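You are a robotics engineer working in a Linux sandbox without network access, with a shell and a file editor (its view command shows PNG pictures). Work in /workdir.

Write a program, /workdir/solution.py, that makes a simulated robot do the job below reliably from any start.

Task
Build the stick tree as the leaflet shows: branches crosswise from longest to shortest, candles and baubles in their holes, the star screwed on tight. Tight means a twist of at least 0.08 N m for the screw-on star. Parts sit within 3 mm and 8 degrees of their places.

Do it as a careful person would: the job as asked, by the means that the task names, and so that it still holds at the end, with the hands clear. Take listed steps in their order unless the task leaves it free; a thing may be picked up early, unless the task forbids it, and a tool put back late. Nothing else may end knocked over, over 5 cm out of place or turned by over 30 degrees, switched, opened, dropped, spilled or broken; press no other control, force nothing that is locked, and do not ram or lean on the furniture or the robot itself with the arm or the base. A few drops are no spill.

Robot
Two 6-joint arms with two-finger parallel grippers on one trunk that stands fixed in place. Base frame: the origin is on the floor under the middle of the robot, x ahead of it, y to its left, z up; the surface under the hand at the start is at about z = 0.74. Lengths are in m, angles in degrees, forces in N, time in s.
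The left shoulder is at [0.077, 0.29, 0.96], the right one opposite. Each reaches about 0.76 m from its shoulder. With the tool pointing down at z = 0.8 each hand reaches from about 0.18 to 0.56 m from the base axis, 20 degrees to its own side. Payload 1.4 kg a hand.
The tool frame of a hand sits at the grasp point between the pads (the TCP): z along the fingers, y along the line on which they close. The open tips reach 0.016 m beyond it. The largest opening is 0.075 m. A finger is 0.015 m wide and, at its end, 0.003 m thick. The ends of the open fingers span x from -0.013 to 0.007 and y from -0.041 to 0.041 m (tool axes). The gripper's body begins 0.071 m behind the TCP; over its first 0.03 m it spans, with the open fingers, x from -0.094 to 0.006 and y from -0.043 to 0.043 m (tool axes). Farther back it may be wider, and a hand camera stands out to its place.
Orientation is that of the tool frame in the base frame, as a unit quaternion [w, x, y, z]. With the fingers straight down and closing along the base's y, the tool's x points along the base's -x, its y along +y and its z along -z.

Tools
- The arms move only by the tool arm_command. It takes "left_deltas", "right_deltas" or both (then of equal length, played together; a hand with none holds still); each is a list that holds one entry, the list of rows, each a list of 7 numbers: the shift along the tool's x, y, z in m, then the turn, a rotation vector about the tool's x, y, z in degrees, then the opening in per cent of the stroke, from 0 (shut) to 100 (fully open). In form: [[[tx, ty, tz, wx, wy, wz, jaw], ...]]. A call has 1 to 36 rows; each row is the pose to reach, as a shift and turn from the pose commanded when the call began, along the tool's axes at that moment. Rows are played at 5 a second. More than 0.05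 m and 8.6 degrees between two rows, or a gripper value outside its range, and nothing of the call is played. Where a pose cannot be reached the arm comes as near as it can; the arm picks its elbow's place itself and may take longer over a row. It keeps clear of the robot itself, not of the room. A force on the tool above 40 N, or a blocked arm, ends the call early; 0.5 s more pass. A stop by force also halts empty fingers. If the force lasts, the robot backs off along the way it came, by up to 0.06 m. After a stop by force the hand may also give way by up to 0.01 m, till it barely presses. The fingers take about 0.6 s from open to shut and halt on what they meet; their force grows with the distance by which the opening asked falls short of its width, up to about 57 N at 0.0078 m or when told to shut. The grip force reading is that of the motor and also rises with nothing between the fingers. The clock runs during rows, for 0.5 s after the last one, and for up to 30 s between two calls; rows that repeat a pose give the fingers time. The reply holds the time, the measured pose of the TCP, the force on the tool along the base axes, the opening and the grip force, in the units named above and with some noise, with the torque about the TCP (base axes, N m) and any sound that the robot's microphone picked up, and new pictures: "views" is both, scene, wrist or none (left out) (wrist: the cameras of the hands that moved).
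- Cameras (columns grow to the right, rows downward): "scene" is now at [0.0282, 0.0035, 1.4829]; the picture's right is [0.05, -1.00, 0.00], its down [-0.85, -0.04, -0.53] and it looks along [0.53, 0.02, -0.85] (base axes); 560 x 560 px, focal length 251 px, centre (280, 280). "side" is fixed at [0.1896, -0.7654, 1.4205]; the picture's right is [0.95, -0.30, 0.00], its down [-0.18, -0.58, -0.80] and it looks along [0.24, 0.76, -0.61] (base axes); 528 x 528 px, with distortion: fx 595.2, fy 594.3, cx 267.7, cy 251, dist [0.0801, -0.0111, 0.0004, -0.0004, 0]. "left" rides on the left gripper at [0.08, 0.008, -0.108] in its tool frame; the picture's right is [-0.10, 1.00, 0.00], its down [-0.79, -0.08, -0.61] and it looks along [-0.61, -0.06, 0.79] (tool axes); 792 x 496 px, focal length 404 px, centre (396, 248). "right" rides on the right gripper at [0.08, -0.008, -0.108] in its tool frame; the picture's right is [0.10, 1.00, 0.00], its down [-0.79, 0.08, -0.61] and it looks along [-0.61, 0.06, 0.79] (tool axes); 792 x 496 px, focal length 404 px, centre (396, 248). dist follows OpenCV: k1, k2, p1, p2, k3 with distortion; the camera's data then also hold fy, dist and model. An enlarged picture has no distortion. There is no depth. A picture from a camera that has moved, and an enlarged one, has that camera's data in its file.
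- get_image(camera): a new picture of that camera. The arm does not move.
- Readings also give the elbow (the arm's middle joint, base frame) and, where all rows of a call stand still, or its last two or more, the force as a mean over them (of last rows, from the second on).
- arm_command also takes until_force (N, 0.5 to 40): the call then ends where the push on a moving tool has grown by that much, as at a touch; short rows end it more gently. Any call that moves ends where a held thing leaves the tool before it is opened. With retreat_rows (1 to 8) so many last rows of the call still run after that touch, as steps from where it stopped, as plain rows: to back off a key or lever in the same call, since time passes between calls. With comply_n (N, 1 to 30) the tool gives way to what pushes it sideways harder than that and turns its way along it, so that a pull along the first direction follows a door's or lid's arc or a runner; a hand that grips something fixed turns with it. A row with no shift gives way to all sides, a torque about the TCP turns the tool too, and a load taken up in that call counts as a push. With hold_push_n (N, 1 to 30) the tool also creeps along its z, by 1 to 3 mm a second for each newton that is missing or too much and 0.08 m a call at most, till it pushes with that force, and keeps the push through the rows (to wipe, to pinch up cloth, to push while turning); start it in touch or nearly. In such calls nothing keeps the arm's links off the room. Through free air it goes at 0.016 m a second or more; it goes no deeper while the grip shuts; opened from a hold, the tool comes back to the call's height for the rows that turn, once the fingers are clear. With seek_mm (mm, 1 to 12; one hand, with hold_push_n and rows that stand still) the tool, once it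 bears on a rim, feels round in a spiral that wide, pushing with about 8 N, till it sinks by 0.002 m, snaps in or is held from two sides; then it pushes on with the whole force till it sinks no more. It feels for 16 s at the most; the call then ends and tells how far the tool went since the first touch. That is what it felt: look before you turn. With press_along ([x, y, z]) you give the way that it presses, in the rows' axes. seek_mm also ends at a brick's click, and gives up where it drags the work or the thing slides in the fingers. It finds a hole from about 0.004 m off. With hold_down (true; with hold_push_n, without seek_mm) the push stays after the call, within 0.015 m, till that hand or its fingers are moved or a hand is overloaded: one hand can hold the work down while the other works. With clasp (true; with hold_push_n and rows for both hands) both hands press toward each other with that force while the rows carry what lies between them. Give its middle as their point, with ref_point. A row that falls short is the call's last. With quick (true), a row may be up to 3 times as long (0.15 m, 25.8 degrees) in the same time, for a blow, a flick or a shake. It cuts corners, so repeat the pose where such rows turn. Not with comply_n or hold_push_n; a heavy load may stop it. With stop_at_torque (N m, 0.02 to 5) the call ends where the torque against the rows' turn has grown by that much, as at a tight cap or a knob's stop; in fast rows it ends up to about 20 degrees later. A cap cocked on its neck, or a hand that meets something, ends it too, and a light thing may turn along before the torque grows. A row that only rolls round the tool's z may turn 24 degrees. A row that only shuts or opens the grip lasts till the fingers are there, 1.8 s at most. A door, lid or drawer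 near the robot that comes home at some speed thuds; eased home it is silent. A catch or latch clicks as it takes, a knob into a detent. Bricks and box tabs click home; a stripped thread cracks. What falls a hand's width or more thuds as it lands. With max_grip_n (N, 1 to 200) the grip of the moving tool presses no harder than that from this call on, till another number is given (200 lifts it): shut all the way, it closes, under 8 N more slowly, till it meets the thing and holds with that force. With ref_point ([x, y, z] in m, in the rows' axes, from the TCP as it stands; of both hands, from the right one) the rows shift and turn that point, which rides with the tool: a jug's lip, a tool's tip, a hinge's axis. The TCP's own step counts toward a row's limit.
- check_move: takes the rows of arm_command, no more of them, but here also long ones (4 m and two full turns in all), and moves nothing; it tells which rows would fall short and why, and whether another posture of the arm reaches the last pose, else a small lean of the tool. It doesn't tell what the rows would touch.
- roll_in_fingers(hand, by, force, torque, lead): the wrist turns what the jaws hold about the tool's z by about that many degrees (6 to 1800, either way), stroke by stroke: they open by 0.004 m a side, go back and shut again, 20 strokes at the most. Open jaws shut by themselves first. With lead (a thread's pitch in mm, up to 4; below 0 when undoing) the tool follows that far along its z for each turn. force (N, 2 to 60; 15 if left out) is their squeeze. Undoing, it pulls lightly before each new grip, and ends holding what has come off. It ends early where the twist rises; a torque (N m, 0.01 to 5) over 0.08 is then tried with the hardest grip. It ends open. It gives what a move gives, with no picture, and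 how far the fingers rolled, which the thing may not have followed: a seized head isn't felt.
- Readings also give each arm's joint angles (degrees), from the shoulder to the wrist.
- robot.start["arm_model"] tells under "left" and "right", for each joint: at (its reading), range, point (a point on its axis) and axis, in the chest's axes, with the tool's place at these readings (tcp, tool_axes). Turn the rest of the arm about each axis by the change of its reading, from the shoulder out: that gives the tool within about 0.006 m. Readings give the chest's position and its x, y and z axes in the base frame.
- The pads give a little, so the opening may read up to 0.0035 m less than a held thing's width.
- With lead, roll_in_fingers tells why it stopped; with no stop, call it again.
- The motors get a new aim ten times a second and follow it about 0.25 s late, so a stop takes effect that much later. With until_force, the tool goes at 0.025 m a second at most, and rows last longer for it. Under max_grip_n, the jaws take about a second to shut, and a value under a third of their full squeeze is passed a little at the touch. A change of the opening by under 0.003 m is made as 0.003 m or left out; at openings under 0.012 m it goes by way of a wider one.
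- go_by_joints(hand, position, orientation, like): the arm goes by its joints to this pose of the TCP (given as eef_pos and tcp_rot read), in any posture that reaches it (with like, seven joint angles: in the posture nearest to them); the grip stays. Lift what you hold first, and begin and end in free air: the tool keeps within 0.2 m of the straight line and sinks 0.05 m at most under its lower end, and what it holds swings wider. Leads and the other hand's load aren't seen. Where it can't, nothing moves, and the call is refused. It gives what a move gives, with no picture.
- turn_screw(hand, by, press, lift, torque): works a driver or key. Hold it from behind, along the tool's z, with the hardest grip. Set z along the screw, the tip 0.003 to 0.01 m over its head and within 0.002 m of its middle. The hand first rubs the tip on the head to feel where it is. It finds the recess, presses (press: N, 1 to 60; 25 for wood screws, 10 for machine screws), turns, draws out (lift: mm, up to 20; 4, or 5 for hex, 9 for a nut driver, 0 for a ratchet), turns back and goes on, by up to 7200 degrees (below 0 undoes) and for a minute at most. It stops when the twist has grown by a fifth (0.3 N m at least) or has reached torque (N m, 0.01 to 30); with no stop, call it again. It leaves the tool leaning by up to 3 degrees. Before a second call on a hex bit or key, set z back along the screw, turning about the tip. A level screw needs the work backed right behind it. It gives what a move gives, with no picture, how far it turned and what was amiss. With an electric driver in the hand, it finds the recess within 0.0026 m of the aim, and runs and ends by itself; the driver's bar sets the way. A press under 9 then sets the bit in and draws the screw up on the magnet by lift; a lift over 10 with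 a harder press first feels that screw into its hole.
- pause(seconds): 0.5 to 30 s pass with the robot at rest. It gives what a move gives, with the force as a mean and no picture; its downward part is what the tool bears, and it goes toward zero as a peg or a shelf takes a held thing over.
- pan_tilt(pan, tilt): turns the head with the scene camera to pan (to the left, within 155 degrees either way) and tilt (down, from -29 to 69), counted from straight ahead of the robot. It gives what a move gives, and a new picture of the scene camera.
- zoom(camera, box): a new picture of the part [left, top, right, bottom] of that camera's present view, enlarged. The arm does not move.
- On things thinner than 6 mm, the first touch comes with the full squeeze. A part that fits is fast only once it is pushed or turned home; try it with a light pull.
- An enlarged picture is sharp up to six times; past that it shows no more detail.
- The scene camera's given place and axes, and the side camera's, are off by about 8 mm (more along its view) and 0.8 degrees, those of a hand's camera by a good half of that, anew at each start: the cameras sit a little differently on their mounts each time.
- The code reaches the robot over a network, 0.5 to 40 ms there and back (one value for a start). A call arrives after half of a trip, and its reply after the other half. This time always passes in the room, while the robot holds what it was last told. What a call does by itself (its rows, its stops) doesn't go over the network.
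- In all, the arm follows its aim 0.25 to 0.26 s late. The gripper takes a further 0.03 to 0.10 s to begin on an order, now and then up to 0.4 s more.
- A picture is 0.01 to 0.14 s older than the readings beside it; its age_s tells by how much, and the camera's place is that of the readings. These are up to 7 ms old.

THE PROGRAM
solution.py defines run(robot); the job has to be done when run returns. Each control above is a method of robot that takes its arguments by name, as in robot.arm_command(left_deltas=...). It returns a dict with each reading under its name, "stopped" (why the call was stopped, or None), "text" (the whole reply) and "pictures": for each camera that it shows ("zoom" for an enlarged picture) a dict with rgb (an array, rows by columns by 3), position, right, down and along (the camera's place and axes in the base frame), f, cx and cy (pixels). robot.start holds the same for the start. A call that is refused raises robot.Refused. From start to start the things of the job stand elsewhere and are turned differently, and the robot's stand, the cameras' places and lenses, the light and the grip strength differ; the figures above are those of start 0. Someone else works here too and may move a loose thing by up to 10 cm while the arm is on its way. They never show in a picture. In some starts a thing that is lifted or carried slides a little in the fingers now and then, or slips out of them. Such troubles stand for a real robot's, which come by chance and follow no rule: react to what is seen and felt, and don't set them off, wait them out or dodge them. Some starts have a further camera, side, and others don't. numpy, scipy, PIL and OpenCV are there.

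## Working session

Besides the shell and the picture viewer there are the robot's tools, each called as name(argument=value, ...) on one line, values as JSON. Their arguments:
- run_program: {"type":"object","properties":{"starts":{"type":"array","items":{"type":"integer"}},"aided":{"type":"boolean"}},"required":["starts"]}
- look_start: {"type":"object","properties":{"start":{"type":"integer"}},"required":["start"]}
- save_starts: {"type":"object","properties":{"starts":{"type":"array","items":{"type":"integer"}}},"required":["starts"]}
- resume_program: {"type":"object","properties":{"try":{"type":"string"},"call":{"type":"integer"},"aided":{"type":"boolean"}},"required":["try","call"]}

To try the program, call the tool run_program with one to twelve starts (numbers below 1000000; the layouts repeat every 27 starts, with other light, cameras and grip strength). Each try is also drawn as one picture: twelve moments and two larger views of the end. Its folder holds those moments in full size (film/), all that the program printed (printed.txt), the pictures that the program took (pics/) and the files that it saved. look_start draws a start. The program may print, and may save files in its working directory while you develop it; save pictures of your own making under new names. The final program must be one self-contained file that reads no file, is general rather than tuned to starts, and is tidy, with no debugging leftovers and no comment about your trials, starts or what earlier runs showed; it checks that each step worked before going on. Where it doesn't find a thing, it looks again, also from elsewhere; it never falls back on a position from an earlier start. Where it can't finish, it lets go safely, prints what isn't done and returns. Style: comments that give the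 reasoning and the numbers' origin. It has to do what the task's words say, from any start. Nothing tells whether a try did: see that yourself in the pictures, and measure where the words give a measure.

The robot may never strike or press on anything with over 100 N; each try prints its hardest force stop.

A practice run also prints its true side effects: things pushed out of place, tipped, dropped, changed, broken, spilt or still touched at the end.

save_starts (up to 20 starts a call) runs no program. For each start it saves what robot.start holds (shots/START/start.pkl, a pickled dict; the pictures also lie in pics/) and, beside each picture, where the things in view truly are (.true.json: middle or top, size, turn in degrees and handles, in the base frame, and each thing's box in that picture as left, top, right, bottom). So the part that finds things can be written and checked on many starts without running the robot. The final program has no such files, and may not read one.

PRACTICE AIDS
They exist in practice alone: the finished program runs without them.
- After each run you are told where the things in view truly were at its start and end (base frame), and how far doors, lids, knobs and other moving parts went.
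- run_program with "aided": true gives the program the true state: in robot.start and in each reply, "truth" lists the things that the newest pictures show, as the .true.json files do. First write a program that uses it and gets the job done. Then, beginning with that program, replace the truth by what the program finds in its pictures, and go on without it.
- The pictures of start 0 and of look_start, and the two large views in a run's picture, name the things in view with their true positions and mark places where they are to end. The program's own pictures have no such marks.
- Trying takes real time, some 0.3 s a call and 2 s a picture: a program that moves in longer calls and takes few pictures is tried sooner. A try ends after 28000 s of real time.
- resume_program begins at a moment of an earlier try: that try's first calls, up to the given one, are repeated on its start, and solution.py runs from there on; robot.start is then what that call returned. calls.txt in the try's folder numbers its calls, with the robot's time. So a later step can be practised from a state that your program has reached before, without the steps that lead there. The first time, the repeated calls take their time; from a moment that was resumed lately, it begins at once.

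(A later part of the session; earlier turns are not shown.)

```bash
cd /workdir && cat src/handle.py
```

```text
# ---------------------------------------------------------------- taking parts up and setting them down

LIFT = 0.033  # clears all that lies on the table, and keeps a branch below the tree's lowest
JUST_OVER = 0.024  # this far back from a hold the fingertips are clear of the part


def hole_spot(name, T, solids):
    """A hole in which an ornament ends at pose T. It is let go a little higher, and slides down the rest."""
    return Spot(name, [T @ pose(None, h * UP) for h in (0.003, 0.007)], 0.018, solids, True)


def first(results):
    return next(filter(None, results), None)


def lies(thing):
    return thing.name in ORNAMENTS and thing.T[2, 2] < 0.8


class Handler(Scout):
    """Moves single parts."""

    def __init__(self, robot):
        super().__init__(robot)
        self.taken_from, self.mishaps = None, []  # the last part's pose, and the tool's wherever it failed to take one

    def solids(self, but=(), more=()):
        """For each hand, what it has to keep off while the other is parked."""
        things = self.bench.things(but) + self.bench.room + list(more)
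        return {hand: Solids(things, self.other(arm).berth(self.other(arm).solve(PARKED[OTHER[hand]])))
                for hand, arm in self.arms.items()}

    def touched(self):
        """The tree may have shifted."""
        self.bench.foot.doubt = SLID
        for thing in self.bench.built:
            thing.doubt = TOUCHED

    def where_it_lies(self, thing, but=(), more=()):
        lift = LIFT + (0.012 if thing.name == "rod" else 0)
        return Spot(thing.name, [thing.T], lift, self.solids([thing, *but], more), mishaps=self.mishaps)

    def see_close(self, arm, thing):
        """Measure a part that a hand is about to take, unless the tree hides it; someone may have moved it."""
        before = thing.T
        self.look([arm])
        DEV.say('pick', thing.name, 'score %.2f seen %d' % (thing.score, thing.seen), 'moved %.4f %.1f' % gap(thing.T, before), 'up %.2f' % thing.T[2, 2])
        if thing.seen > 9 and not showed(thing):
            self.bench.loose.remove(thing)
            raise Trouble(f"the {thing.name} is not where it was")
        return abs(apply(thing.T, thing.shape.beads[:, :3]) - apply(before, thing.shape.beads[:, :3])).max()

    def pick(self, thing, reach):
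        arm, hold = reach.arm, reach.hold
        self.park(self.other(arm))
        self.mishaps.append(reach.T @ hold.T)  # until it has worked
        for _ in range(3):
            thing.T = min((thing.T @ turn for turn in twins(thing.name)), key=lambda T: gap(T, reach.T)[1])
            thing.doubt = afresh(thing)
            self.travel(arm, arm.solve(stand_off(thing.T @ hold.T)), reach.opening)
            if self.see_close(arm, thing) < 0.004:
                break
            reach = self.where_it_lies(thing).cheapest(arm, hold, MEASURED)
            if reach is None:
                raise Trouble(f"the {thing.name} lies otherwise than it seemed")
        else:
            raise Trouble(f"the {thing.name} does not keep still")
        aside = max(0.0015, reach.play / 2)
        for attempt in range(3):
            self.line(arm, stand_off(thing.T @ hold.T, JUST_OVER), 0.008, free=not attempt)
            self.see_close(arm, thing)
            tool = thing.T @ hold.T
            far, turn = gap(stand_off(tool, JUST_OVER), arm.tool())
            if far > 0.012 or turn > 12:
                raise Trouble(f"the {thing.name} lies otherwise than it seemed")
            self.settle(arm, stand_off(tool, JUST_OVER), PADS, (aside, aside, 0.003), 3, way_out(tool))
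            self.line(arm, stand_off(tool, 0.005), 0.007)
            miss = self.settle(arm, tool, PADS, (0.0015,) * 3, 6, way_out(tool))
            DEV.say('at grip', (miss * 1000).round(1), 'opening', arm.opening, 'asked', arm.jaw)
            thing.doubt = afresh(thing)
            if np.linalg.norm(miss) < 0.005:
                break
        else:
            raise Trouble(f"the fingers do not get round the {thing.name}")
        self.bench.loose.remove(thing)
        thing.found_from, thing.votes, self.taken_from = None, {}, thing.T
        squirts = thing.name == "bauble" and not hold.steady  # from between the fingertips' ends, under a hard grip
        self.set_jaw(arm, hold.width + 0.002, hold.width - 0.002, 0, 0, max_grip_n=8 if squirts else 200)
        DEV.say('gripped', arm.opening, hold.width)
        if not 0.8 < (arm.opening + 0.001) / hold.width < 1.25:
            self.set_jaw(arm, reach.opening, reach.opening)
            raise Trouble(f"the fingers missed the {thing.name}")
        self.mishaps.pop()
        # The pads draw the part to the middle between them. A branch that was taken by its edges may fall square.
        arm.held, arm.grip = thing, shifted(inv(hold.T), (inv(arm.tool()) @ thing.T @ hold.T)[:3, 3] * (1, 0, 1))
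        if not hold.steady and arm.opening < BRANCH_WIDTH:
            arm.grip = arm.grip @ pose(rot([math.atan(hold.T[2, 1] / hold.T[1, 1]), 0, 0]))
        self.line(arm, shifted(arm.tool(), reach.lift * UP), 0.007)
        if thing.name not in ORNAMENTS:  # one camera would only mislead about so small a thing
            self.look([arm])
        DEV.say('lifted %.2f' % thing.score, thing.seen, 'grip off', (difference(arm.grip, inv(hold.T)) * 1000).round(1))

    def present_hold(self, arm):
        back = inv(arm.grip)
        return Hold(back[:3, :3], back[:3, 3], np.zeros(3), arm.opening + 0.001, 0)  # the pads give a millimetre

    def carry(self, arm, spot, points):
        """Bring what a hand holds over a spot, and have the points there watched. The part may slide on the way, so
        it arrives well above the spot if there is room, and is measured again. Returns the Reach and the eyes."""
        for _ in range(3):
            reach = spot.cheapest(arm, self.present_hold(arm), MEASURED)
            if reach is None:
                break
            above = [arm.solve(shifted(reach.T, (reach.lift + h) * UP) @ reach.hold.T) for h in (0.023, 0.013, 0.006, 0)]
            self.park(self.other(arm))
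            self.travel(arm, next((q for q in above if arm.room(q) > 2 and self.obstacles(arm).gap(arm.beads(q)) > 0.006), above[-1]))
            eyes = self.watch(arm, reach.tools(), points)
            self.look(*eyes)
            far, turn = gap(reach.hold.T, inv(arm.grip))
            DEV.say('carried', arm.held.name, 'score %.2f' % arm.held.score, 'slid %.4f %.1f' % (far, turn), 'cost %.1f' % reach.cost, 'play', reach.play, 'hands', len(eyes[0]))
            if far < 0.004 and turn < 4 and arm.held.score > (0.6 if arm.held.name in ORNAMENTS and spot.seated else 0):
                return reach, eyes
        raise Trouble(f"the {arm.held.name} sits badly in the fingers")

    def let_go(self, reach):
        arm = reach.arm
        thing, arm.held = arm.held, None
        self.set_jaw(arm, reach.hold.width - 0.002, reach.opening, reach.opening)
        self.line(arm, stand_off(arm.tool()), 0.008)
        return thing

    def watch(self, arm, tools, points):
        """Bring the other hand's camera to where it sees the points from another side, clear of an arm that is
        to pass through the poses `tools`. Returns the eyes: the hands that see, and where the head is to look."""
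        watcher, way = self.other(arm), [arm.solve(T) for T in tools] + [arm.q]
        carried = arm.carried(min(FULL_OPENING, arm.opening + 0.016))
        swept = np.vstack([arm.berth(q, carried) for q in way if q is not None])
        across, middle = tools[0][:3, 1], np.mean(points, axis=0)
        q = self.viewpoint(watcher, points, lambda sight: 0.2 * (0.3 + abs(unit(sight) @ across)) / np.linalg.norm(sight),
                           swept, distances=(0.18, 0.22, 0.28, 0.38))
        if q is None:
            return [arm], middle
        self.travel(watcher, q, FULL_OPENING)
        return [arm, watcher], None if arm.held is None or arm.held.name in ORNAMENTS else middle

    def line_up(self, reach, want, within, eyes, carrier):
        """Bring what a hand holds to the pose that the function `want` gives, which goes by the part `carrier`.
        `within` holds the metres along each axis, and the degrees, that it may miss."""
        arm = reach.arm
        for attempt in range(6):
            goal = want() @ inv(arm.grip)
            far, turn = gap(goal, arm.tool())
            if far > 0.005 or turn > 2:
                self.line(arm, goal, 0.006)
            self.settle(arm, goal, arm.grip[:3, 3], np.multiply(within[:3], 0.8), 8 if attempt else 1)
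            if not any(self.look(*eyes) and carrier.score > 0.5 and arm.held.score > 0.4 for _ in range(3)):
                raise Trouble(f"the {arm.held.name} or the {carrier.name} is not where it should be")
            far, turn = gap(reach.hold.T, inv(arm.grip))
            if far > 0.007 or turn > 10:
                raise Trouble(f"the {arm.held.name} has slid in the fingers")
            miss = difference(want(), arm.held.T)
            DEV.say('line up', arm.held.name, 'score %.2f %d on %.2f %d' % (arm.held.score, arm.held.seen, carrier.score, carrier.seen), (miss[:3] * 1000).round(1), np.degrees(miss[3:]).round(1), 'model', ((arm.held.p - (arm.tool() @ arm.grip)[:3, 3]) * 1000).round(1))
            if (np.append(abs(miss[:3]), gap(want(), arm.held.T)[1]) < np.multiply(within, 1 + 0.1 * attempt)).all():
                return

    def stick_in(self, arm, spot, carrier, local, depth=STEM_LENGTH):
        """Set a stem into a hole, or the star's sleeve over its stud, and keep hold of it. `local` is the part's
        pose there in the frame of the part `carrier`. Returns the Reach and the eyes."""
        thing, seat = arm.held, carrier.T @ local
        reach, eyes = self.carry(arm, spot, apply(seat, np.outer((0.014, 0.02, 0.033), UP)))
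        turn, release = pose(rot_z(heading((inv(seat) @ reach.T)[:3, 0]))), (inv(seat) @ reach.T)[2, 3]

        def over(height):
            return shifted(carrier.T @ local @ pose(None, height * UP) @ turn, sight @ (0.0015 * along, 0.0015 * across, 0))

        # After two misses it feels round, first along the watching camera's line of sight, where the pictures tell least.
        sight = rot_z(heading(seat[:3, 3] - eyes[0][-1].camera().p))
        for along, across in (0, 0), (0, 0), (1, 0), (-1, 0), (0, 0.7), (0, -0.7), (2, 0), (-2, 0):
            # The chamfer finds the hole from 1.3 mm off. In one short step from there it has no time to stray.
            self.line_up(reach, lambda: over(depth + 0.0035), (0.0007, 0.0007, 0.0015, 3 if thing.name in ORNAMENTS else 1.8), eyes, carrier)
            for height in (depth - 0.0045, depth - 0.007):
                self.line(arm, over(height) @ inv(arm.grip), free=False)
                self.touched()
                seen = self.look(*eyes) and carrier.score > 0.5
                tip = (inv(over(0)) @ arm.tool() @ arm.grip)[:3, 3]
                DEV.say('tip', (tip * 1000).round(1), 'scores %.2f %.2f' % (thing.score, carrier.score), 'carrier', (carrier.T[2, :2] * 1000).round(), '%.1f' % heading(carrier.T[:, 0]))
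                if seen and tip[2] < depth - 0.0025 and np.linalg.norm(tip[:2]) < 0.0023:
                    self.line(arm, over(release) @ inv(arm.grip), 0.004, free=False)
                    self.touched()
                    return reach, eyes
                if not seen or np.linalg.norm(tip[:2]) > 0.0013:
                    break
            self.line(arm, shifted(arm.tool(), (depth + 0.005 - tip[2]) * UP), 0.006, free=False)
            self.touched()
        raise Trouble(f"the {thing.name} does not find its hole")

    def free_poses(self, thing):
        """Poses in which a part could rest clear of the others, each with the rack in whose hole it would stand,
        or None on the board or the table."""
        bench = self.bench
        near = Solids(bench.loose + bench.room[1:])
        for rack, T in bench.rack_holes() if thing.name in ORNAMENTS else ():
            if near.gap(moved_beads(T, thing.shape.beads)) > 0.012:
                yield T, rack
        near = Solids([t for t in bench.things([thing]) if t.name != "board"] + [bench.crown()])
        ways, lay = [resting(thing.name)], thing.T if thing in bench.loose else self.taken_from
        if thing.name == "bauble":  # it also stands; one that stood on its head may get no farther than about level
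            ways += [(np.eye(3), 0.0)] + ([resting("bauble", 105)] if lay[2, 2] < -0.5 else [])
        for attempt in range(6000):
            R, height = ways[attempt % len(ways)]
            *p, yaw = self.rng.uniform((0.22, -0.38, 0), (0.58, 0.38, 360))
            if attempt > 4500 and thing.name.startswith("branch"):  # a crowded board has room only round where it lay
                *p, yaw = self.rng.normal((*lay[:2, 3], heading(lay[:, 0])), (0.03, 0.03, 6))
            T = pose(rot_z(yaw) @ R)
            T[:3, 3] = (*p, BOARD_TOP + height) - T[:3, :3] @ thing.shape.bounds[0] * (1, 1, 0)
            beads = moved_beads(T, thing.shape.beads)
            x, y, _ = apply(inv(bench.frame), beads[:, :3]).T
            on_board = -0.15 < x.min() and x.max() < 0.13 and abs(y.mean()) < 0.388 and abs(y).max() < 0.42
            if on_board and near.gap(beads) > (0.025 if attempt < 1500 else 0.012):
                yield T, None

    def resting_spot(self, thing, T, rack, heights=None):
        solids, heights = self.solids([thing]), heights or (0, 0.003, 0.007)[:2 + (thing.name != "bauble")]
        if rack:
            return hole_spot(thing.name, T, solids)
        return Spot(thing.name, [shifted(T, h * UP) for h in heights], LIFT, solids)

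    def put_down(self, arm, T, rack, spot=None):
        """Leave what a hand holds at one of its free poses."""
        thing, spot = arm.held, spot or self.resting_spot(arm.held, T, rack)
        if rack:
            reach, _ = self.stick_in(arm, spot, rack, inv(rack.T) @ T)
        else:
            reach, _ = self.carry(arm, spot, T[:3, 3] + np.outer((0.03, 0.05, 0.07), UP))
            self.line(arm, shifted(reach.T, 0.006 * UP) @ inv(arm.grip), 0.008)
            self.line(arm, shifted(reach.T, -0.002 * UP) @ inv(arm.grip), 0.003, free=False)
        self.let_go(reach)
        thing.T = pose(reach.T[:3, :3], T[:3, 3])
        thing.doubt = SEATED if rack else afresh(thing)
        thing.found_from = arm.camera().p if thing.name == "bauble" and not rack else None
        self.bench.loose.append(thing)
        self.look([arm])
        DEV.say('put down', thing.name, 'score %.2f' % thing.score, 'off %.4f %.1f' % gap(thing.T, reach.T), 'rack' if rack else '')

    def plan_shift(self, thing, goals, but=(), more=(), anyhow=False):
        """The part, a Reach at it, and a free pose for it from where one hold will bring it to one of the spots `goals`,
        once the things `but` are gone and `more` have come. With `anyhow` the pose need not be such a one."""
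        arms, here, found = self.arms.values(), self.where_it_lies(thing), []
        if best_move(arms, here) is None:
            return None
        goals = [(goal, best[0] + (11 if lies(thing) and thing.name == "candle" else 5)) for goal in goals if (best := best_move(arms, goal))]
        for T, rack in itertools.islice(self.free_poses(thing), 150):
            now = best_move(arms, here, self.resting_spot(thing, T, rack))
            there = now and self.where_it_lies(part(thing.name, T), [thing, *but], more)
            later = now and first(best_move(arms, goal, there, limit=limit) for goal, limit in goals)
            if later or now and anyhow:
                # An ornament is safest in a hole, and much easier to set into the tree if it stands than if it lies.
                extra = 10 * (rack is None) + 10 * (T[2, 2] < 0.8)
                found.append((now[0] + (later[0] if later else 100) + extra, now[1], T, rack))
                if sum(cost < 100 for cost, *_ in found) == 4:
                    break
        return (thing, *min(found, key=lambda f: f[0])[1:]) if found else None

    def shift(self, thing, take, T, rack):
        DEV.say('shift', thing.name, take.arm.hand, thing.p.round(3), T[:3, 3].round(3), 'rack' if rack else '')
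        self.pick(thing, take)
        self.put_down(take.arm, T, rack)

    def get_clear(self, arm):
        """Get a hand clear of what it may touch: straight up with a part, and else back along the fingers."""
        solids = self.obstacles(arm)
        if arm.held:
            beads = moved_beads(arm.tool() @ arm.grip, arm.held.shape.beads)
            height = next((h for h in np.arange(0, 0.2, 0.005) if solids.gap(beads + (0, 0, h, 0)) > 0.005), 0)
            if height:
                self.line(arm, shifted(arm.tool(), (height + 0.005) * UP), 0.006, free=False)
        elif gap(arm.tool(), PARKED[arm.hand])[0] > 0.04:
            if arm.jaw < arm.opening - 0.002:
                self.set_jaw(arm, *3 * [arm.opening + 0.008], max_grip_n=200)
            q = arm.solve(stand_off(arm.tool()))
            if arm.room(q) > 0 and solids.gap(arm.beads(q)) > min(0.015, solids.gap(arm.beads())):
                self.line(arm, arm.tool(q), 0.008, free=False)

    def draw_back(self):
        for arm in self.arms.values():
            with suppress(Trouble, self.robot.Refused):  # the search for a free way may still get it out
                self.get_clear(arm)

    def measure_held(self, arm):
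        """A hand's own camera hardly sees how a part has pivoted, so it shows the part to the other hand."""
        self.park(self.other(arm))
        self.travel(arm, arm.solve(pose(tool_axes(0, 40), (0.38, 0.28 * SIDE[arm.hand], 1.02))))
        self.look(*self.watch(arm, [arm.tool()], [apply(arm.tool() @ arm.grip, arm.held.shape.bounds[0])]))

    def lay_aside(self, arm):
        """Put down what a hand holds. If the fingertips stand out under it, it is let go a little higher."""
        for heights in None, (0.006, 0.01, 0.016):
            for T, rack in itertools.islice(self.free_poses(arm.held), 300):
                spot = self.resting_spot(arm.held, T, rack, heights)
                if spot.cheapest(arm, self.present_hold(arm), 0.6 * MEASURED):
                    return self.put_down(arm, T, rack, spot)
        raise Trouble(f"there is no place for the {arm.held.name}")
```

```bash
cd /workdir && cat src/job.py
```

```text
# ---------------------------------------------------------------- the job

SWING = 90  # the hand turns the star this far at a time; its tips and its faces take turns between the pads


class Seat:
    """A part's place in the tree: `local` in the frame of the part that carries it, reached from `depth` above."""

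    def __init__(self, name, local, depth, on=None):
        self.name, self.local, self.depth, self.on, self.thing = name, local, depth, on, None

    def upright(self, foot):
        """Its pose in a tree with no play in its holes."""
        return (self.on.upright(foot) if self.on else foot.T) @ self.local

    def pose(self, foot):
        """Its pose on the part that carries it. Pictures hardly tell how the rod leans once the branches hide it."""
        return self.on.thing.T @ self.local if self.on and self.on.on and self.on.thing else self.upright(foot)


def leaflet():
    """The seats in the leaflet's order. Of the ornaments those at the back come first, while there is most room."""
    rod = Seat("rod", pose(None, (0, 0, SOCKET_TOP - SOCKET_DEPTH)), SOCKET_DEPTH)
    branches = []
    for level in range(len(BRANCH_LENGTHS)):
        under = SOCKET_DEPTH + level * BRANCH_HEIGHT
        branches.append(Seat(f"branch {level + 1}", pose(rot_z(0 if level % 2 else 90), (0, 0, under + BRANCH_HEIGHT / 2)),
                             ROD_LENGTH - under, rod))
    ornaments = [Seat(ORNAMENT_ON[level], pose(None, (end * (BRANCH_LENGTHS[level] / 2 - HOLE_FROM_END), 0,
                                                      BRANCH_HEIGHT / 2 - STEM_LENGTH)), STEM_LENGTH, branches[level])
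                 for level in (1, 0, 5, 4) for end in (1, -1)]
    # The star's thread has six whole turns, so it ends facing as it is put on: in line with the longest branch.
    star = Seat("star", pose(rot_z(90), (0, 0, BRANCH_HEIGHT / 2 + STAR_SEAT)), branches[-1].depth - BRANCH_HEIGHT - STAR_SEAT, branches[-1])
    return [rod, *branches, *ornaments, star]


def facing(T, like):
    """The turn of T by a multiple of 90 degrees about its z that comes nearest to the pose `like`."""
    return pose(rot_z(90 * round(heading(T[:3, :3].T @ like[:3, 0]) / 90)))


def eased(start, end):
    """Angles from start to end, 6 degrees apart on the average, that set off and stop gently."""
    n = 1 + int(abs(end - start) / 6) + 2 * (abs(end - start) > 15)
    return start + (end - start) * (1 - np.cos(np.linspace(0, np.pi, n + 1)[1:])) / 2


class Job(Handler):

    def __init__(self, robot):
        super().__init__(robot)
        self.seats, self.tight = leaflet(), False
        self.safe = {}  # the poses at which parts were found to stay within reach

    def empty_seats(self, name=None):
        return [seat for seat in self.seats if seat.thing is None and name in (None, seat.name)]

    def touched(self):
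        super().touched()
        self.keep_together()

    def keep_together(self):
        """What pictures tell of the half hidden parts is kept within the play of their holes. The socket keeps the
        rod square. Ornaments go with their branches, and the two short branches on top with the last that has any."""
        foot, last = self.bench.foot, self.seats[1 + max(ORNAMENT_ON)]
        for seat in self.seats[:-1]:
            if seat.thing and seat.name in ORNAMENTS:
                seat.thing.T = seat.pose(foot)
            elif seat.thing:
                T = seat.upright(foot)
                aside = 0.001 + 0.02 * max(0, T[2, 3] - BOARD_TOP - SOCKET_TOP)
                if seat.on and seat.depth < last.depth:
                    T, aside = shifted(T, (last.thing.p - foot.p) * (1, 1, 0)), 0.0012
                most = np.array([aside, aside, 0.0005, *np.radians((1.5, 1.5, 10 if seat.on else 0))])
                seat.thing.T = displaced(T, np.clip(difference(seat.thing.T, T), -most, most))

    def spot_of(self, seat, solids):
        T = seat.pose(self.bench.foot)
        if seat.name in ORNAMENTS:
            return hole_spot(seat.name, T, solids)
        if seat.name == "star":
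            return Spot(seat.name, [shifted(T, (seat.depth - SLEEVE_SLIDE - 0.001) * UP)], 0.016, solids, True, SWING)
        return Spot(seat.name, [T], seat.depth + 0.012, solids, True)

    # ---- getting hold of the next part

    def outlook(self, thing):
        """The loose parts that will be gone when a part's turn comes, and the parts of the tree that will have come."""
        empty = self.empty_seats()
        before = empty[:[seat.name for seat in empty].index(thing.name)]
        names = [seat.name for seat in before] + [thing.name]
        return ([t for t in self.bench.loose if t.name in names],
                [part(seat.name, seat.upright(self.bench.foot)) for seat in before])

    def make_room(self):
        """Move the parts away that the growing tree would put out of reach, while they can still be taken,
        and branches that it would roof over."""
        arms = self.arms.values()
        for thing in list(self.bench.loose):
            if thing in self.safe and gap(thing.T, self.safe[thing])[0] < 0.006 or thing not in self.bench.loose:
                continue
            gone, come = self.outlook(thing)
            later = best_move(arms, self.where_it_lies(thing, gone, come))
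            roofed = thing.name.startswith("branch") and Solids([self.bench.crown()]).gap(moved_beads(thing.T, thing.shape.beads)) < 0.005
            if come and (roofed or later is None or later[0] > 4.5 and best_move(arms, self.where_it_lies(thing), limit=later[0] - 2)):
                goals = [self.spot_of(seat, self.solids(gone, come)) for seat in self.empty_seats(thing.name)[-2:]]
                plan = self.plan_shift(thing, goals, gone, come)
                DEV.say('endangered', thing.name, thing.p.round(3), bool(plan))
                if plan:
                    self.shift(*plan)
                elif len(self.bench.built) < 5:  # the parts that leave the table first may open a way
                    continue
            self.safe[thing] = thing.T

    def plan_move(self, things, seats):
        """The thing that is easiest to bring to the first seat that any of them can be brought to: that thing,
        a Reach at it and the seat; or None."""
        spots = [self.where_it_lies(thing) for thing in things]
        for seat in seats if things else ():
            goal = self.spot_of(seat, self.solids([t for t in things if t in self.bench.loose]))
            moves = [(move, t) for t, spot in zip(things, spots) if (move := best_move(self.arms.values(), goal, spot))]
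            if moves:
                (_, _, take), thing = min(moves, key=lambda m: m[0][0])
                DEV.say('fetch', seat.name, self.seats.index(seat), take.arm.hand, 'cost %.1f' % min(m[0][0] for m in moves), 'play', take.play, 'hold', (take.hold.T[:3, 3] * 1000).round(), take.hold.T[:3, 2].round(2))
                return thing, take, seat

    def fetch(self, seats):
        """Pick up a part in a hold that serves at one of the seats, and return the arm and that seat.

        Ornaments that lie go first, as few seats suit them. The hole at the back may call for a level hand,
        which can take an ornament only out of another hole of the tree. Else the part is laid down afresh."""
        name = seats[0].name
        for _ in range(6):
            self.keep_together()
            loose = [t for t in self.bench.loose if t.name == name]
            lying = [t for t in loose if lies(t)]
            lenders = {seat.thing: seat for seat in self.seats[self.seats.index(seats[0]):] if seat.name == name and seat.thing}
            goals = [self.spot_of(seat, self.solids(loose)) for seat in seats]
            move = self.plan_move(lying, seats)
            shift = None if move else first(self.plan_shift(t, goals) for t in lying)
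            if not shift:
                move = move or self.plan_move(loose, seats[:1]) or self.plan_move(list(lenders), seats[:1]) or self.plan_move(loose, seats[1:])
            if move:
                thing, take, seat = move
                if thing in lenders:
                    self.vacate(lenders[thing])
                    self.bench.loose.append(thing)
                self.pick(thing, take)
                return take.arm, seat
            racks = [hole_spot(name, T, self.solids(lying)) for _, T in self.bench.rack_holes() if lying]
            self.shift(*(shift or first(self.plan_shift(t, goals) for t in loose if t not in lying)
                         or first(self.plan_shift(t, racks, anyhow=True) for t in loose) or self.plan_clearing(loose)))
        raise Trouble(f"the {name} stays out of reach")

    def plan_clearing(self, things):
        """A part that is in the way of taking one of the things, and how to shift it."""
        for thing, other in itertools.product(things, self.bench.loose):
            near = other is not thing and Solids([other]).gap(moved_beads(thing.T, thing.shape.beads)) < 0.1
            if near and best_move(self.arms.values(), self.where_it_lies(thing, [other])):
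                if shift := self.plan_shift(other, [], anyhow=True):
                    return shift
        raise Trouble(f"there is no way to take the {things[0].name}")

    # ---- setting it into the tree

    def thread_on(self, arm, seat):
        """Lower the rod into its socket, or a branch over the rod. Returns the Reach and the eyes."""
        foot, rod = self.bench.foot, self.seats[0]
        mouth = seat.upright(foot)[:3, 3] + (seat.depth - (BRANCH_HEIGHT / 2 if seat.on else 0)) * UP
        reach, eyes = self.carry(arm, self.spot_of(seat, self.solids()), mouth + np.outer((-0.02 if seat.on else 0.002, 0.01, 0.035), UP))
        turn = facing(seat.upright(foot), reach.T)
        entered = seat.depth - (ROD_LENGTH - ROD_SHAFT)

        def over(height):
            """A branch meets the rod where that leans to, and draws it upright on the way down."""
            lean = apply(rod.thing.T, ROD_NECK * UP) - apply(rod.upright(foot), ROD_NECK * UP) if seat.on else 0
            share = np.clip(1 - (entered - height) / min(entered, 0.036), 0, 1)
            return shifted(seat.upright(foot), share * lean * np.array([1, 1, 0]) + height * UP) @ turn

        steps = [seat.depth - 0.007, seat.depth - 0.019]
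        steps += list(np.linspace(steps[-1], -0.002, 2 + int(steps[-1] / 0.045))[1:])
        for _ in range(4):
            self.line_up(reach, lambda: over(seat.depth + 0.006), (0.0012, 0.0012, 0.003, 1.7), eyes, rod.thing or foot)
            for height in steps:
                goal = over(height) @ inv(arm.grip)
                self.line(arm, goal, 0.005 if height > entered - 0.01 else 0.008, free=False)
                DEV.say('lowered to %.3f' % height, (difference(arm.tool(), goal) * 1000).round(1))
                if arm.tool()[2, 3] - goal[2, 3] > 0.0045 - min(height, 0):
                    break
            else:
                return reach, eyes
            DEV.say('JAM')
            self.line(arm, over(seat.depth + 0.012) @ inv(arm.grip), 0.008, free=False)
            self.touched()
        raise Trouble(f"the {seat.name} jams")

    def fill(self, arm, seat):
        """Bring what a hand holds into a seat, and see that it sits there."""
        thing = arm.held
        if seat.name in ORNAMENTS or seat.name == "star":
            reach, eyes = self.stick_in(arm, self.spot_of(seat, self.solids()), seat.on.thing, seat.local, seat.depth)
        else:
            reach, eyes = self.thread_on(arm, seat)
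        T = seat.pose(self.bench.foot)
        if seat.name == "star":  # a quarter turn starts the thread before the fingers leave it
            tool = arm.tool()
            self.glide(arm, [arm.solve(turned(tool, np.radians(a) * UP, T[:3, 3])) for a in eased(0, -SWING)], free=False)
            T = arm.tool() @ arm.grip
        self.take_in(seat, thing, T)
        self.let_go(reach)
        self.look(*eyes)
        DEV.say('left', seat.name, '%.2f %d' % (thing.score, thing.seen), (difference(thing.T, seat.pose(self.bench.foot)) * 1000).round(1), 'foot', (difference(self.bench.foot.T, self.bench.frame) * 1000).round(1))
        if not (self.sits(seat) or self.confirm(seat)):
            self.vacate(seat)
            raise Trouble(f"the {seat.name} does not sit in its place")

    def take_in(self, seat, thing, T):
        seat.thing, thing.T = thing, T
        self.bench.built.append(thing)
        self.touched()

    def vacate(self, seat):
        self.bench.built.remove(seat.thing)
        seat.thing = None

    def sits(self, seat):
        """Whether the last look showed a seat's part in its place. The star may still be high on its thread."""
        off = inv(seat.pose(self.bench.foot)) @ seat.thing.T
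        high = seat.depth - 0.002 if seat.name == "star" and not self.tight else 0.002
        aside = 0.0025 + (0 if seat.name in ORNAMENTS else 0.02 * (seat.thing.p[2] - BOARD_TOP))  # the rod leans in its socket
        return seat.thing.seen >= 12 and seat.thing.score > 0.6 and np.linalg.norm(off[:2, 3]) < aside and off[2, 3] < high and off[2, 2] > 0.99

    def confirm(self, seat):
        """Whether a seat's part shows in its place from one of three sides."""
        for arm in self.sides_of(seat.thing):
            self.touched()
            self.look([arm])
            DEV.say('confirm', seat.name, '%.2f %d' % (seat.thing.score, seat.thing.seen), (difference(seat.thing.T, seat.pose(self.bench.foot)) * 1000).round(1))
            if self.sits(seat):
                return True
        return False

    def screw_down(self):
        """Turn the star in strokes till it is tight.

        The last turns go in small steps, and end when the torque has grown by 0.18 N m over that of the free
        strokes. That is twice what is asked; much more would twist the branches out of true. The hand bears down
        with 6 N, so that the loose foot holds up to about 0.28 N m. If the foot is seen to turn, that ends them too."""
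        seat, foot = self.seats[-1], self.bench.foot
        star = seat.thing

        def tool(azimuth, lower=0.0):
            """The pads lie at the level pair of tips, and go round the foot's axis, so that they don't drag the tree."""
            R = tool_axes(azimuth, 60)
            return pose(R, (*foot.p[:2], star.p[2] + STAR_TIPS - lower) - R @ (-0.004, 0, 0.006))

        def sweep(arm):
            return [tool(heading(foot.p - arm.shoulder) + a) for a in range(-45, 56, 20)]

        def turn(start, end, push):
            reply = self.glide(arm, [arm.solve(tool(a, 0.001)) for a in eased(start, end)], False, push)
            star.T = pose(rot_z(end - start) @ star.T[:3, :3], star.p)
            torques.append(reply[arm.hand + "_wrist_torque"][2])
            return end

        def foot_heading():
            watcher = self.other(arm)
            view = View(self.hand_picture(watcher), watcher.camera()) if watcher in hands else self.head_view(corners)
            star_pose = star.T
            if self.bench.find_tree(view.fixed(), self.covers(), 0) < 0.5:
                raise Trouble("the foot is not to be seen")
            star.T = star_pose
            return heading(foot.T[:, 0])

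        corners = apply(foot.T, [(0.06 * x, 0.06 * y, 0.022) for x in (-1, 1) for y in (-1, 1)])
        arm = max(self.arms.values(), key=lambda arm: min(arm.room(arm.solve(T)) for T in sweep(arm)) + 5 * (gap(arm.tool(), star.T)[0] < 0.12))
        end, now = heading(foot.p - arm.shoulder) - 45, None
        self.park(self.other(arm))
        heights, torques = [], [0.0]
        while not self.tight:
            start = end + 55 + wrap(heading(star.T[:, 0]) - end - 55, SWING)
            if now is None:
                self.travel(arm, arm.solve(stand_off(tool(start))), FULL_OPENING)
                hands, _ = self.watch(arm, sweep(arm), corners)
                self.line(arm, tool(start), 0.008)
            else:
                self.glide(arm, [arm.solve(tool(a)) for a in eased(now, start)])
            self.touched()
            star.doubt = ((0.002,) * 3, (2, 2, 6))
            self.look(hands, None if len(hands) > 1 else foot.p)
            heights.append((inv(seat.pose(foot)) @ star.T)[2, 3])
            DEV.say('stroke', len(heights), 'height %.2f' % (heights[-1] * 1000), 'score %.2f foot %.2f %d' % (star.score, foot.score, foot.seen), (difference(foot.T, self.bench.frame)[:2] * 1000).round(1), 'yaw %.1f' % heading(foot.T[:, 0]), 'top', ((seat.on.thing.p - foot.p)[:2] * 1000).round(1), 'tq', torques[-1:])
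            # With a pitch of 1 mm, eight strokes bring it 2 mm down.
            if min(star.score, foot.score) < 0.5 or len(heights) > 8 and heights[-9] - heights[-1] < 0.0005:
                raise Trouble("the star does not follow its thread")
            if heights[-1] > 0.0006:  # a stroke is 0.25 mm, a height good to 0.15
                self.set_jaw(arm, 0, 0, 0, max_grip_n=8)
                now = turn(start, end, 0.5)
            else:
                self.set_jaw(arm, 0, 0, 0, max_grip_n=20)
                now, before = start, foot_heading()
                while now > end and not self.tight:
                    now = turn(now, max(end, now - (2 if max(torques[-2:]) > np.median(torques) + 0.06 else 8)), 6)
                    self.tight = wrap(before - foot_heading()) > 1.5 or torques[-1] > np.median(torques) + 0.18
                    DEV.say('   step', '%.0f' % (now - end), 'tq', torques[-1], 'yaw %.1f' % heading(foot.T[:, 0]), 'op', arm.opening)
                self.glide(arm, [arm.q], False)
            self.set_jaw(arm, *3 * [FULL_OPENING], max_grip_n=200)
        self.line(arm, stand_off(arm.tool()), 0.008)

    def twists(self):
        """Measure with the head by how many degrees each branch stands turned on the foot."""
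        for arm in self.arms.values():
            self.park(arm)
        foot, seats = self.bench.foot, self.seats[1:1 + len(BRANCH_LENGTHS)]
        view = self.head_view(np.vstack([apply(t.T, t.shape.corners[0]) for t in [foot] + [seat.thing for seat in seats]])).fixed()
        for seat in 2 * seats[::-1]:  # each hides parts of the others
            if seat is seats[-1]:
                self.bench.find_tree(view, self.covers(), 0)
            doubt = 0.0003 * self.seats.index(seat), (0.5, 0.5, 2.5)  # the rod leans in its socket
            guesses = [part(seat.name, seat.upright(foot) @ pose(rot_z(twist)), doubt) for twist in np.arange(-10.5, 5, 1.5)]
            seat.thing.T = best_fit([view], guesses, self.bench.things([seat.thing]), 0.003, 2)[0].T
            self.touched()
        return {seat: heading((inv(seat.upright(foot)) @ seat.thing.T)[:, 0]) for seat in seats}

    def plan_push(self, seat, twist, aim):
        """Two Reaches with the shut fingers at the side of a branch's end: 6 mm short of it at its present twist,
        and touching it at the twist `aim`; or None."""
        foot, ornaments = self.bench.foot, [s for s in self.seats if s.on is seat]
        way, lever = np.sign(aim - twist), seat.thing.shape.length / 2 - HOLE_FROM_END
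        start, end = (seat.upright(foot) @ pose(rot_z(a)) for a in (twist - way * np.degrees(0.006 / lever), aim))
        spots = (Spot(seat.name, [start], 0, self.solids()),
                 Spot(seat.name, [end], 0, self.solids([s.thing for s in [seat] + ornaments], [part(s.name, end @ s.local) for s in ornaments])))
        found = []
        for arm, pitch, aside in itertools.product(self.arms.values(), (55, 70), range(-90, 91, 30)):
            corner = -0.008, -0.003 * np.sign(aside), 0.016  # that of the fingertips which leads
            hold = Hold(tool_axes(90 * way + aside, pitch), (lever, -way * BRANCH_WIDTH / 2, 0), corner, 0, 0)
            before, after = (spot.cheapest(arm, hold) for spot in spots)
            if before and after and gap(before.T, after.T)[1] < 90:
                found.append((before.cost + after.cost + abs(aside) / 60, (before, after)))
        return min(found, key=lambda f: f[0])[1] if found else None

    def push(self, before, after):
        """Push a part of the tree from one Reach to the other."""
        arm, foot = before.arm, self.bench.foot
        start, end = (inv(foot.T) @ reach.T @ reach.hold.T for reach in (before, after))
        DEV.say('push', arm.hand, before.cost, after.cost, (foot.T @ end)[:3, 2:].T.round(3).tolist())
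        self.travel(arm, arm.solve(stand_off(foot.T @ start)), 0)
        self.look([arm])
        self.line(arm, foot.T @ start, 0.007)
        miss = self.settle(arm, foot.T @ start, PADS, (0.002,) * 3, 4, way_out(foot.T @ start))
        if np.linalg.norm(miss) < 0.005:
            self.line(arm, foot.T @ end, 0.002, free=False)
            DEV.say('pushed', (miss * 1000).round(1), (difference(arm.tool(), foot.T @ end) * 1000).round(1))
            self.line(arm, foot.T @ start, 0.004, free=False)
        self.line(arm, stand_off(arm.tool()), 0.008)

    def straighten(self, tries):
        """Tightening drags the branches round by the play of the square holes, some 6 degrees. Where ornaments are
        over 1.7 mm out of line, their branch is pushed back, the lowest first, as it takes the upper ones part way along."""
        twists = self.twists()
        DEV.say('twists', np.round(list(twists.values()), 1))
        for seat in (self.seats[1 + level] for level in ORNAMENT_ON):
            beyond = 0.0
            for _ in range(tries):
                way, stray = -np.sign(twists[seat]), abs(np.radians(twists[seat])) * (seat.thing.shape.length / 2 - HOLE_FROM_END)
                reaches = stray > 0.0017 and self.plan_push(seat, twists[seat], way * beyond)
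                if not reaches:
                    break
                self.push(*reaches)
                twists = self.twists()
                beyond = np.clip(beyond - 0.7 * way * twists[seat], -0.7, 2)  # the hand gives way a little
                DEV.say('twists', np.round(list(twists.values()), 1), 'foot %.1f' % heading(self.bench.foot.T[:, 0]), seat.name)

    # ---- the whole

    def account_for(self, name):
        """Look for parts of a name that are not known to be anywhere. One may have dropped into its seat, where
        from afar it seems to lie loose."""
        for seat, thing in itertools.product(self.empty_seats(name), list(self.bench.loose)):
            if thing.name == name and not seat.thing and gap(thing.T, seat.pose(self.bench.foot))[0] < 0.04:
                self.bench.loose.remove(thing)
                self.try_seat(seat)
        for look_further in (self.survey, *[partial(self.try_seat, seat) for seat in self.empty_seats(name)], partial(self.search, name)):
            if name in self.bench.missing(self.wanted()):
                look_further()

    def try_seat(self, seat):
        DEV.say('try seat', self.seats.index(seat))
        T = self.spot_of(seat, self.solids()).poses[0][0] if seat.name == "star" else seat.pose(self.bench.foot)
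        self.take_in(seat, part(seat.name, T), T)
        if not self.confirm(seat):
            self.vacate(seat)

    def inspect(self):
        """See that every part of the finished tree shows in its place. The rod is hidden by then."""
        unseen = self.seats[:0:-1]
        while unseen:
            seat = unseen[0]
            if not self.confirm(seat):
                if seat.name in ORNAMENTS:
                    self.vacate(seat)
                raise Trouble(f"the {seat.name} does not show in its place")
            unseen = [seat for seat in unseen if not self.sits(seat)]

    def go_on_with(self, arm, seats):
        """Try one of the seats again with a part that is still in the fingers, or else lay it aside."""
        with suppress(Trouble):
            self.measure_held(arm)
        if arm.held:
            seat = first(seat for seat in seats if seat.name == arm.held.name and
                         self.spot_of(seat, self.solids()).cheapest(arm, self.present_hold(arm), MEASURED))
            self.fill(arm, seat) if seat else self.lay_aside(arm)

    def next_step(self, troubles):
        """Do what is due, the more thoroughly the more `troubles` it has had. Returns whether the tree is finished."""
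        empty, holder = self.empty_seats(), first(arm for arm in self.arms.values() if arm.held)
        if holder:
            self.go_on_with(holder, self.empty_seats(empty[0].name) if troubles % 3 else [])
        elif empty:
            name = empty[0].name
            self.account_for(name)
            for thing in list(self.bench.loose):
                if undecided(thing) and thing not in self.safe or thing.name == name and troubles > 2:
                    self.examine(thing)
            if not any(t.name == name for t in self.bench.loose) and self.empty_seats(name):
                raise Trouble(f"the {name} is not to be seen")
            self.make_room()
            if self.empty_seats(name):
                self.fill(*self.fetch(self.empty_seats(name)))
        elif not self.tight:
            self.screw_down()
        else:
            self.straighten(5 if troubles < 2 else 0)
            self.inspect()
            return True
        return False

    def build(self):
        """Go through the steps. After a trouble the hands draw back and the table is looked over again."""
        troubles, upset = Counter(), False
        for _ in range(3 * len(self.seats)):
            stage = len(self.bench.built)
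            try:
                if upset:
                    self.draw_back()
                    self.survey()
                if self.next_step(troubles[stage]):
                    return
                DEV.save(self, 'n%d' % len(self.bench.built))
                upset = False
            except (Trouble, self.robot.Refused) as trouble:
                DEV.say('TROUBLE', trouble)
                print(f"Trouble: {trouble}.")
                troubles[stage], upset = troubles[stage] + 1, True
                if troubles[stage] == 9:
                    raise
        raise Trouble("too much went wrong")

    def leave(self):
        """Let go of everything, and take the hands clear."""
        self.draw_back()
        for _, arm in itertools.product(range(3), self.arms.values()):
            with suppress(Trouble, self.robot.Refused):
                if arm.held:
                    self.lay_aside(arm)
                self.park(arm)
```

```bash
cd /workdir && cat src/xa.py src/x_base.py b.sh t153.py; ls runs | sed 's/_start.*//' | uniq -c | tail -8; ls runs/041_start153 | head; cat runs/041_start153/printed.txt | head -40; df -h /workdir | tail -1
```

```text
def run(robot, kind=None):
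    robot = DEV.log = _Log(robot)
    job = (kind or Job)(robot)
    try:
        try:
            job.wake()
            DEV.save(job, 'awake')
            job.build()
            print('DONE')
        except (Trouble, robot.Refused) as trouble:
            print('FAILED', trouble, 18 - len(job.empty_seats()))
        job.leave()
        DEV.save(job, 'end')
    except Exception:
        import traceback
        DEV.say(traceback.format_exc()); print('CRASH', traceback.format_exc()[-90:])
np.set_printoptions(precision=4, suppress=True, linewidth=170)
def read_pose(r, h):
    w, x, y, z = r[h + '_tcp_rot']
    return pose(Rotation.from_quat([x, y, z, w]).as_matrix(), r[h + '_eef_pos'])
def row(A, B, jaw):
    D = inv(A) @ B
    return [*map(float, D[:3, 3]), *map(float, np.degrees(rotvec(D[:3, :3]))), float(jaw)]
class X:
    def __init__(s, robot):
        s.r = _Log(robot); s.last = robot.start
        s.cmd = {h: read_pose(robot.start, h) for h in HANDS}; s.jaw = {h: 100 for h in HANDS}
    def play(s, h, poses, **kw):
        r = s.r.arm_command(**{h + '_deltas': [[row(s.cmd[h], P, s.jaw[h]) for P in poses]]}, **kw)
        s.cmd[h] = poses[-1]; s.last = r
        if r['stopped']: print('STOP', r['stopped'])
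        s.r.note('cmd', hand=h, T=poses[-1])
        return r
    def line(s, h, T, hold=0, step=0.03, **kw):
        d, a = gap(s.cmd[h], T); n = max(1, int(np.ceil(max(d / step, a / 6))))
        return s.play(h, [blend(s.cmd[h], T, (i + 1) / n) for i in range(n)] + [T] * hold, **kw)
    def joints(s, h, T):
        x, y, z, w = Rotation.from_matrix(T[:3, :3]).as_quat()
        r = s.r.go_by_joints(hand=h, position=[float(v) for v in T[:3, 3]], orientation=[float(w), float(x), float(y), float(z)])
        s.cmd[h] = T; s.last = r; s.r.note('cmd', hand=h, T=T); return r
    def show(s, h, tag=''):
        T = read_pose(s.last, h); C = s.cmd[h]
        print(tag, 't %.1f' % s.last['time_s'], 'dp', np.round((T[:3, 3] - C[:3, 3]) * 1000, 1), 'dq', np.round(np.degrees(inverse(h, T) - inverse(h, C)), 2), 'F', s.last[h + '_ft_force'], 'M', s.last[h + '_wrist_torque'])
python build.py head kin shapes fit parts body survey eye arm rig plan scout handle job devlog "$@"
"""t153.py N seed tilt.. : last bauble at random places/postures"""
from sim3 import *
DEV.out=io.StringIO()
RUNS=['040_start%d'%s for s in (119,125,120,124,121,128,129,130)]
def case(seed,tilt):
    rng=np.random.default_rng(seed); job=dry_state(RUNS[seed%len(RUNS)],'n16'); b=job.bench
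    b.loose=[t for t in b.loose if t.name!='bauble']
    while True:
        p=b.frame[:3,3]+(rng.uniform(-.2,.19),rng.uniform(-.44,.44),0); p[2]=b.floor(p)+{0:BALL_CENTRE,75:BALL_RADIUS}.get(tilt,0.009)
        t=part('bauble',pose(rot_z(rng.uniform(0,360))@rot([0,np.radians(tilt),0]),p)@pose(None,-BALL_CENTRE*UP)); B=moved_beads(t.T,t.shape.beads)
        if len({b.floor(x+d) for x in B[:,:3] for d in (0.008,-0.008)})==1 and 0.22<p[0]<0.6 and abs(p[1])<0.45 and Solids([x for x in b.things() if x.name!='board']+[b.crown()]).gap(B)>0.004: break
    b.loose.append(t); return job,t
if __name__=='__main__':
  for tilt in map(int,sys.argv[3:]):
    out=[]; t0=time.time()
    for seed in range(int(sys.argv[2]),int(sys.argv[2])+int(sys.argv[1])):
        job,t=case(seed,tilt); p=t.p.copy()
        try: job.fill(*job.fetch(job.empty_seats('bauble'))); out.append(str(sum('mv' in n for n in job.notes)))
        except Trouble as e: out.append('X'); print('  fail',seed,e,p.round(3),(p-job.bench.foot.p).round(3),job.notes)
    print(tilt,''.join(out),'%.0f s'%(time.time()-t0),flush=True)
      1 034
      8 035
      6 036
      5 037
     12 038
      2 039
     12 040
     12 041
calls.txt
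film
film.png
pics
printed.txt
solution.py
Trouble: the bauble is not where it was.
Trouble: the fingers missed the bauble.
Trouble: the fingers missed the bauble.
Trouble: the bauble lies otherwise than it seemed.
Trouble: there is no way to take the bauble.
Trouble: there is no way to take the bauble.
Trouble: there is no way to take the bauble.
Trouble: there is no way to take the bauble.
Trouble: there is no way to take the bauble.
Trouble: there is no way to take the bauble.
Trouble: there is no way to take the bauble.
Trouble: there is no way to take the bauble.
Trouble: there is no way to take the bauble.
Stopped, because there is no way to take the bauble. Not done: bauble in its place, star in its place, star screwed tight, last check.
/dev/vda        252G   23G   59G  28% /
```

```bash
cd /workdir && wc -l runs/041_start153/calls.txt && head -3 runs/041_start153/calls.txt | cut -c1-400; grep -n "max_grip" runs/041_start153/calls.txt | cut -c1-200 | tail -12; ls runs/041_start153/pics | sort -n | awk -F_ '$1>=536 && $1<=604' | tr '\n' ' '
```

```text
666 runs/041_start153/calls.txt
1 0.8 s go_by_joints
2 1.9 s arm_command
3 1.9 s get_image
539_right.json 539_right.png 540_left.json 540_left.png 544_right.json 544_right.png 546_right.json 546_right.png 555_zoom.json 555_zoom.png 556_zoom.json 556_zoom.png 557_zoom.json 557_zoom.png 560_left.json 560_left.png 563_right.json 563_right.png 566_left.json 566_left.png 568_left.json 568_left.png 576_left.json 576_left.png 577_right.json 577_right.png 581_left.json 581_left.png 582_right.json 582_right.png 584_left.json 584_left.png 585_right.json 585_right.png 587_left.json 587_left.png 588_right.json 588_right.png 592_left.json 592_left.png 593_right.json 593_right.png 596_right.json 596_right.png 598_right.json 598_right.png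 
```

```bash
cd /workdir && for f in runs/040_start*/dev.txt runs/031_start*/dev.txt runs/030_start*/dev.txt runs/032_start*/dev.txt; do awk -v f=$f '/fetch bauble|shift bauble/{h=$0; on=1} /fetch (candle|star|branch|rod)|shift (candle|star|branch|rod)/{on=0} on&&/at grip/{g=$0} on&&/gripped/{print substr(f,6,12), h, "|", g, "|", $0; on=0}' $f; done | sed 's/  */ /g' | cut -c1-230 > tmp/grips.txt; wc -l tmp/grips.txt; head -20 tmp/grips.txt
```

```text
231 tmp/grips.txt
040_start119 [548] fetch bauble 13 right cost 6.7 play 0.004 hold [-8. -0. 31.] [ 0.64 0. -0.77] | [556] at grip [1.1 0.6 0.6] opening 0.0261 asked 0.027 | [557] gripped 0.0172 0.019
040_start119 [582] fetch bauble 14 left cost 2.5 play 0.008 hold [-8. 0. 29.] [ 0.64 0. -0.77] | [591] at grip [-0. -0.5 -0.6] opening 0.0355 asked 0.035 | [592] gripped 0.017 0.019
040_start119 [615] fetch bauble 15 left cost 2.6 play 0.008 hold [-8. 0. 29.] [ 0.64 0. -0.77] | [622] at grip [-0.6 -1. -0.9] opening 0.0344 asked 0.035 | [623] gripped 0.0172 0.019
040_start119 [646] fetch bauble 16 right cost 2.9 play 0.008 hold [-8. 0. 29.] [ 0.64 0. -0.77] | [654] at grip [ 0.3 -0.3 0.1] opening 0.035 asked 0.035 | [655] gripped 0.0172 0.019
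040_start120 [53] shift bauble right [ 0.449 -0.111 0.749] [ 0.574 -0.273 0.751] rack | [60] at grip [-0.7 -0.5 -0.5] opening 0.035 asked 0.035 | [61] gripped 0.0168 0.019
040_start120 [76] shift bauble right [0.539 0.032 0.749] [ 0.573 -0.328 0.751] rack | [83] at grip [ 0.6 0.9 -0.1] opening 0.0333 asked 0.035 | [84] gripped 0.0168 0.019
040_start120 [522] fetch bauble 13 right cost 9.1 play 0.008 hold [-8. -0. 31.] [ 0.64 0. -0.77] | [530] at grip [-0.5 0.2 -0.2] opening 0.035 asked 0.035 | [531] gripped 0.0172 0.019
040_start120 [558] fetch bauble 14 left cost 2.6 play 0.008 hold [-8. 0. 29.] [ 0.64 0. -0.77] | [566] at grip [-0.2 -0.3 0.6] opening 0.035 asked 0.035 | [567] gripped 0.0172 0.019
040_start120 [584] fetch bauble 16 right cost 4.1 play 0.008 hold [-9. 0. 30.] [ 0.77 0. -0.64] | [592] at grip [-0.4 -0. -0.9] opening 0.035 asked 0.035 | [593] gripped 0.0168 0.019
040_start120 [617] shift bauble right [ 0.572 -0.329 0.75 ] [0.398 0.234 0.749] | [624] at grip [ 0.6 -0.6 0.2] opening 0.0333 asked 0.035 | [625] gripped 0.0172 0.019
040_start120 [636] fetch bauble 15 left cost 2.4 play 0.008 hold [-8. 0. 29.] [ 0.64 0. -0.77] | [644] at grip [ 0.3 -0.7 0.4] opening 0.0347 asked 0.035 | [645] gripped 0.0172 0.019
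040_start121 [162] shift bauble left [0.381 0.304 0.749] [0.507 0.3 0.751] rack | [171] at grip [0.9 0.1 0.5] opening 0.0352 asked 0.035 | [172] gripped 0.017 0.019
040_start121 [223] shift bauble left [0.508 0.299 0.751] [0.507 0.355 0.751] rack | [230] at grip [-0. -1.5 -0.4] opening 0.0352 asked 0.035 | [231] gripped 0.0173 0.019
040_start121 [290] shift bauble left [0.506 0.354 0.75 ] [0.507 0.3 0.751] rack | [297] at grip [-0.8 -0.4 -0.8] opening 0.0352 asked 0.035 | [298] gripped 0.0173 0.019
040_start121 [334] shift bauble left [0.507 0.3 0.751] [0.507 0.355 0.751] rack | [342] at grip [ 0.5 -0.3 -0.9] opening 0.0352 asked 0.035 | [343] gripped 0.017 0.019
040_start121 [388] shift bauble left [0.506 0.355 0.751] [0.507 0.3 0.751] rack | [397] at grip [-0.9 0.4 -1.4] opening 0.035 asked 0.035 | [398] gripped 0.017 0.019
040_start121 [443] shift bauble left [0.507 0.3 0.75 ] [0.507 0.355 0.751] rack | [452] at grip [-0.1 -0.2 -0.6] opening 0.0352 asked 0.035 | [453] gripped 0.017 0.019
040_start121 [491] shift bauble left [0.506 0.355 0.75 ] [0.507 0.3 0.751] rack | [500] at grip [ 0.6 -0. -0.1] opening 0.0352 asked 0.035 | [501] gripped 0.017 0.019
040_start121 [550] shift bauble left [0.508 0.299 0.751] [0.507 0.355 0.751] rack | [558] at grip [-0.3 0.1 -0.9] opening 0.0352 asked 0.035 | [559] gripped 0.0173 0.019
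040_start121 [599] shift bauble left [0.507 0.355 0.75 ] [0.507 0.3 0.751] rack | [606] at grip [0.2 0.4 0.4] opening 0.035 asked 0.035 | [607] gripped 0.0173 0.019
```

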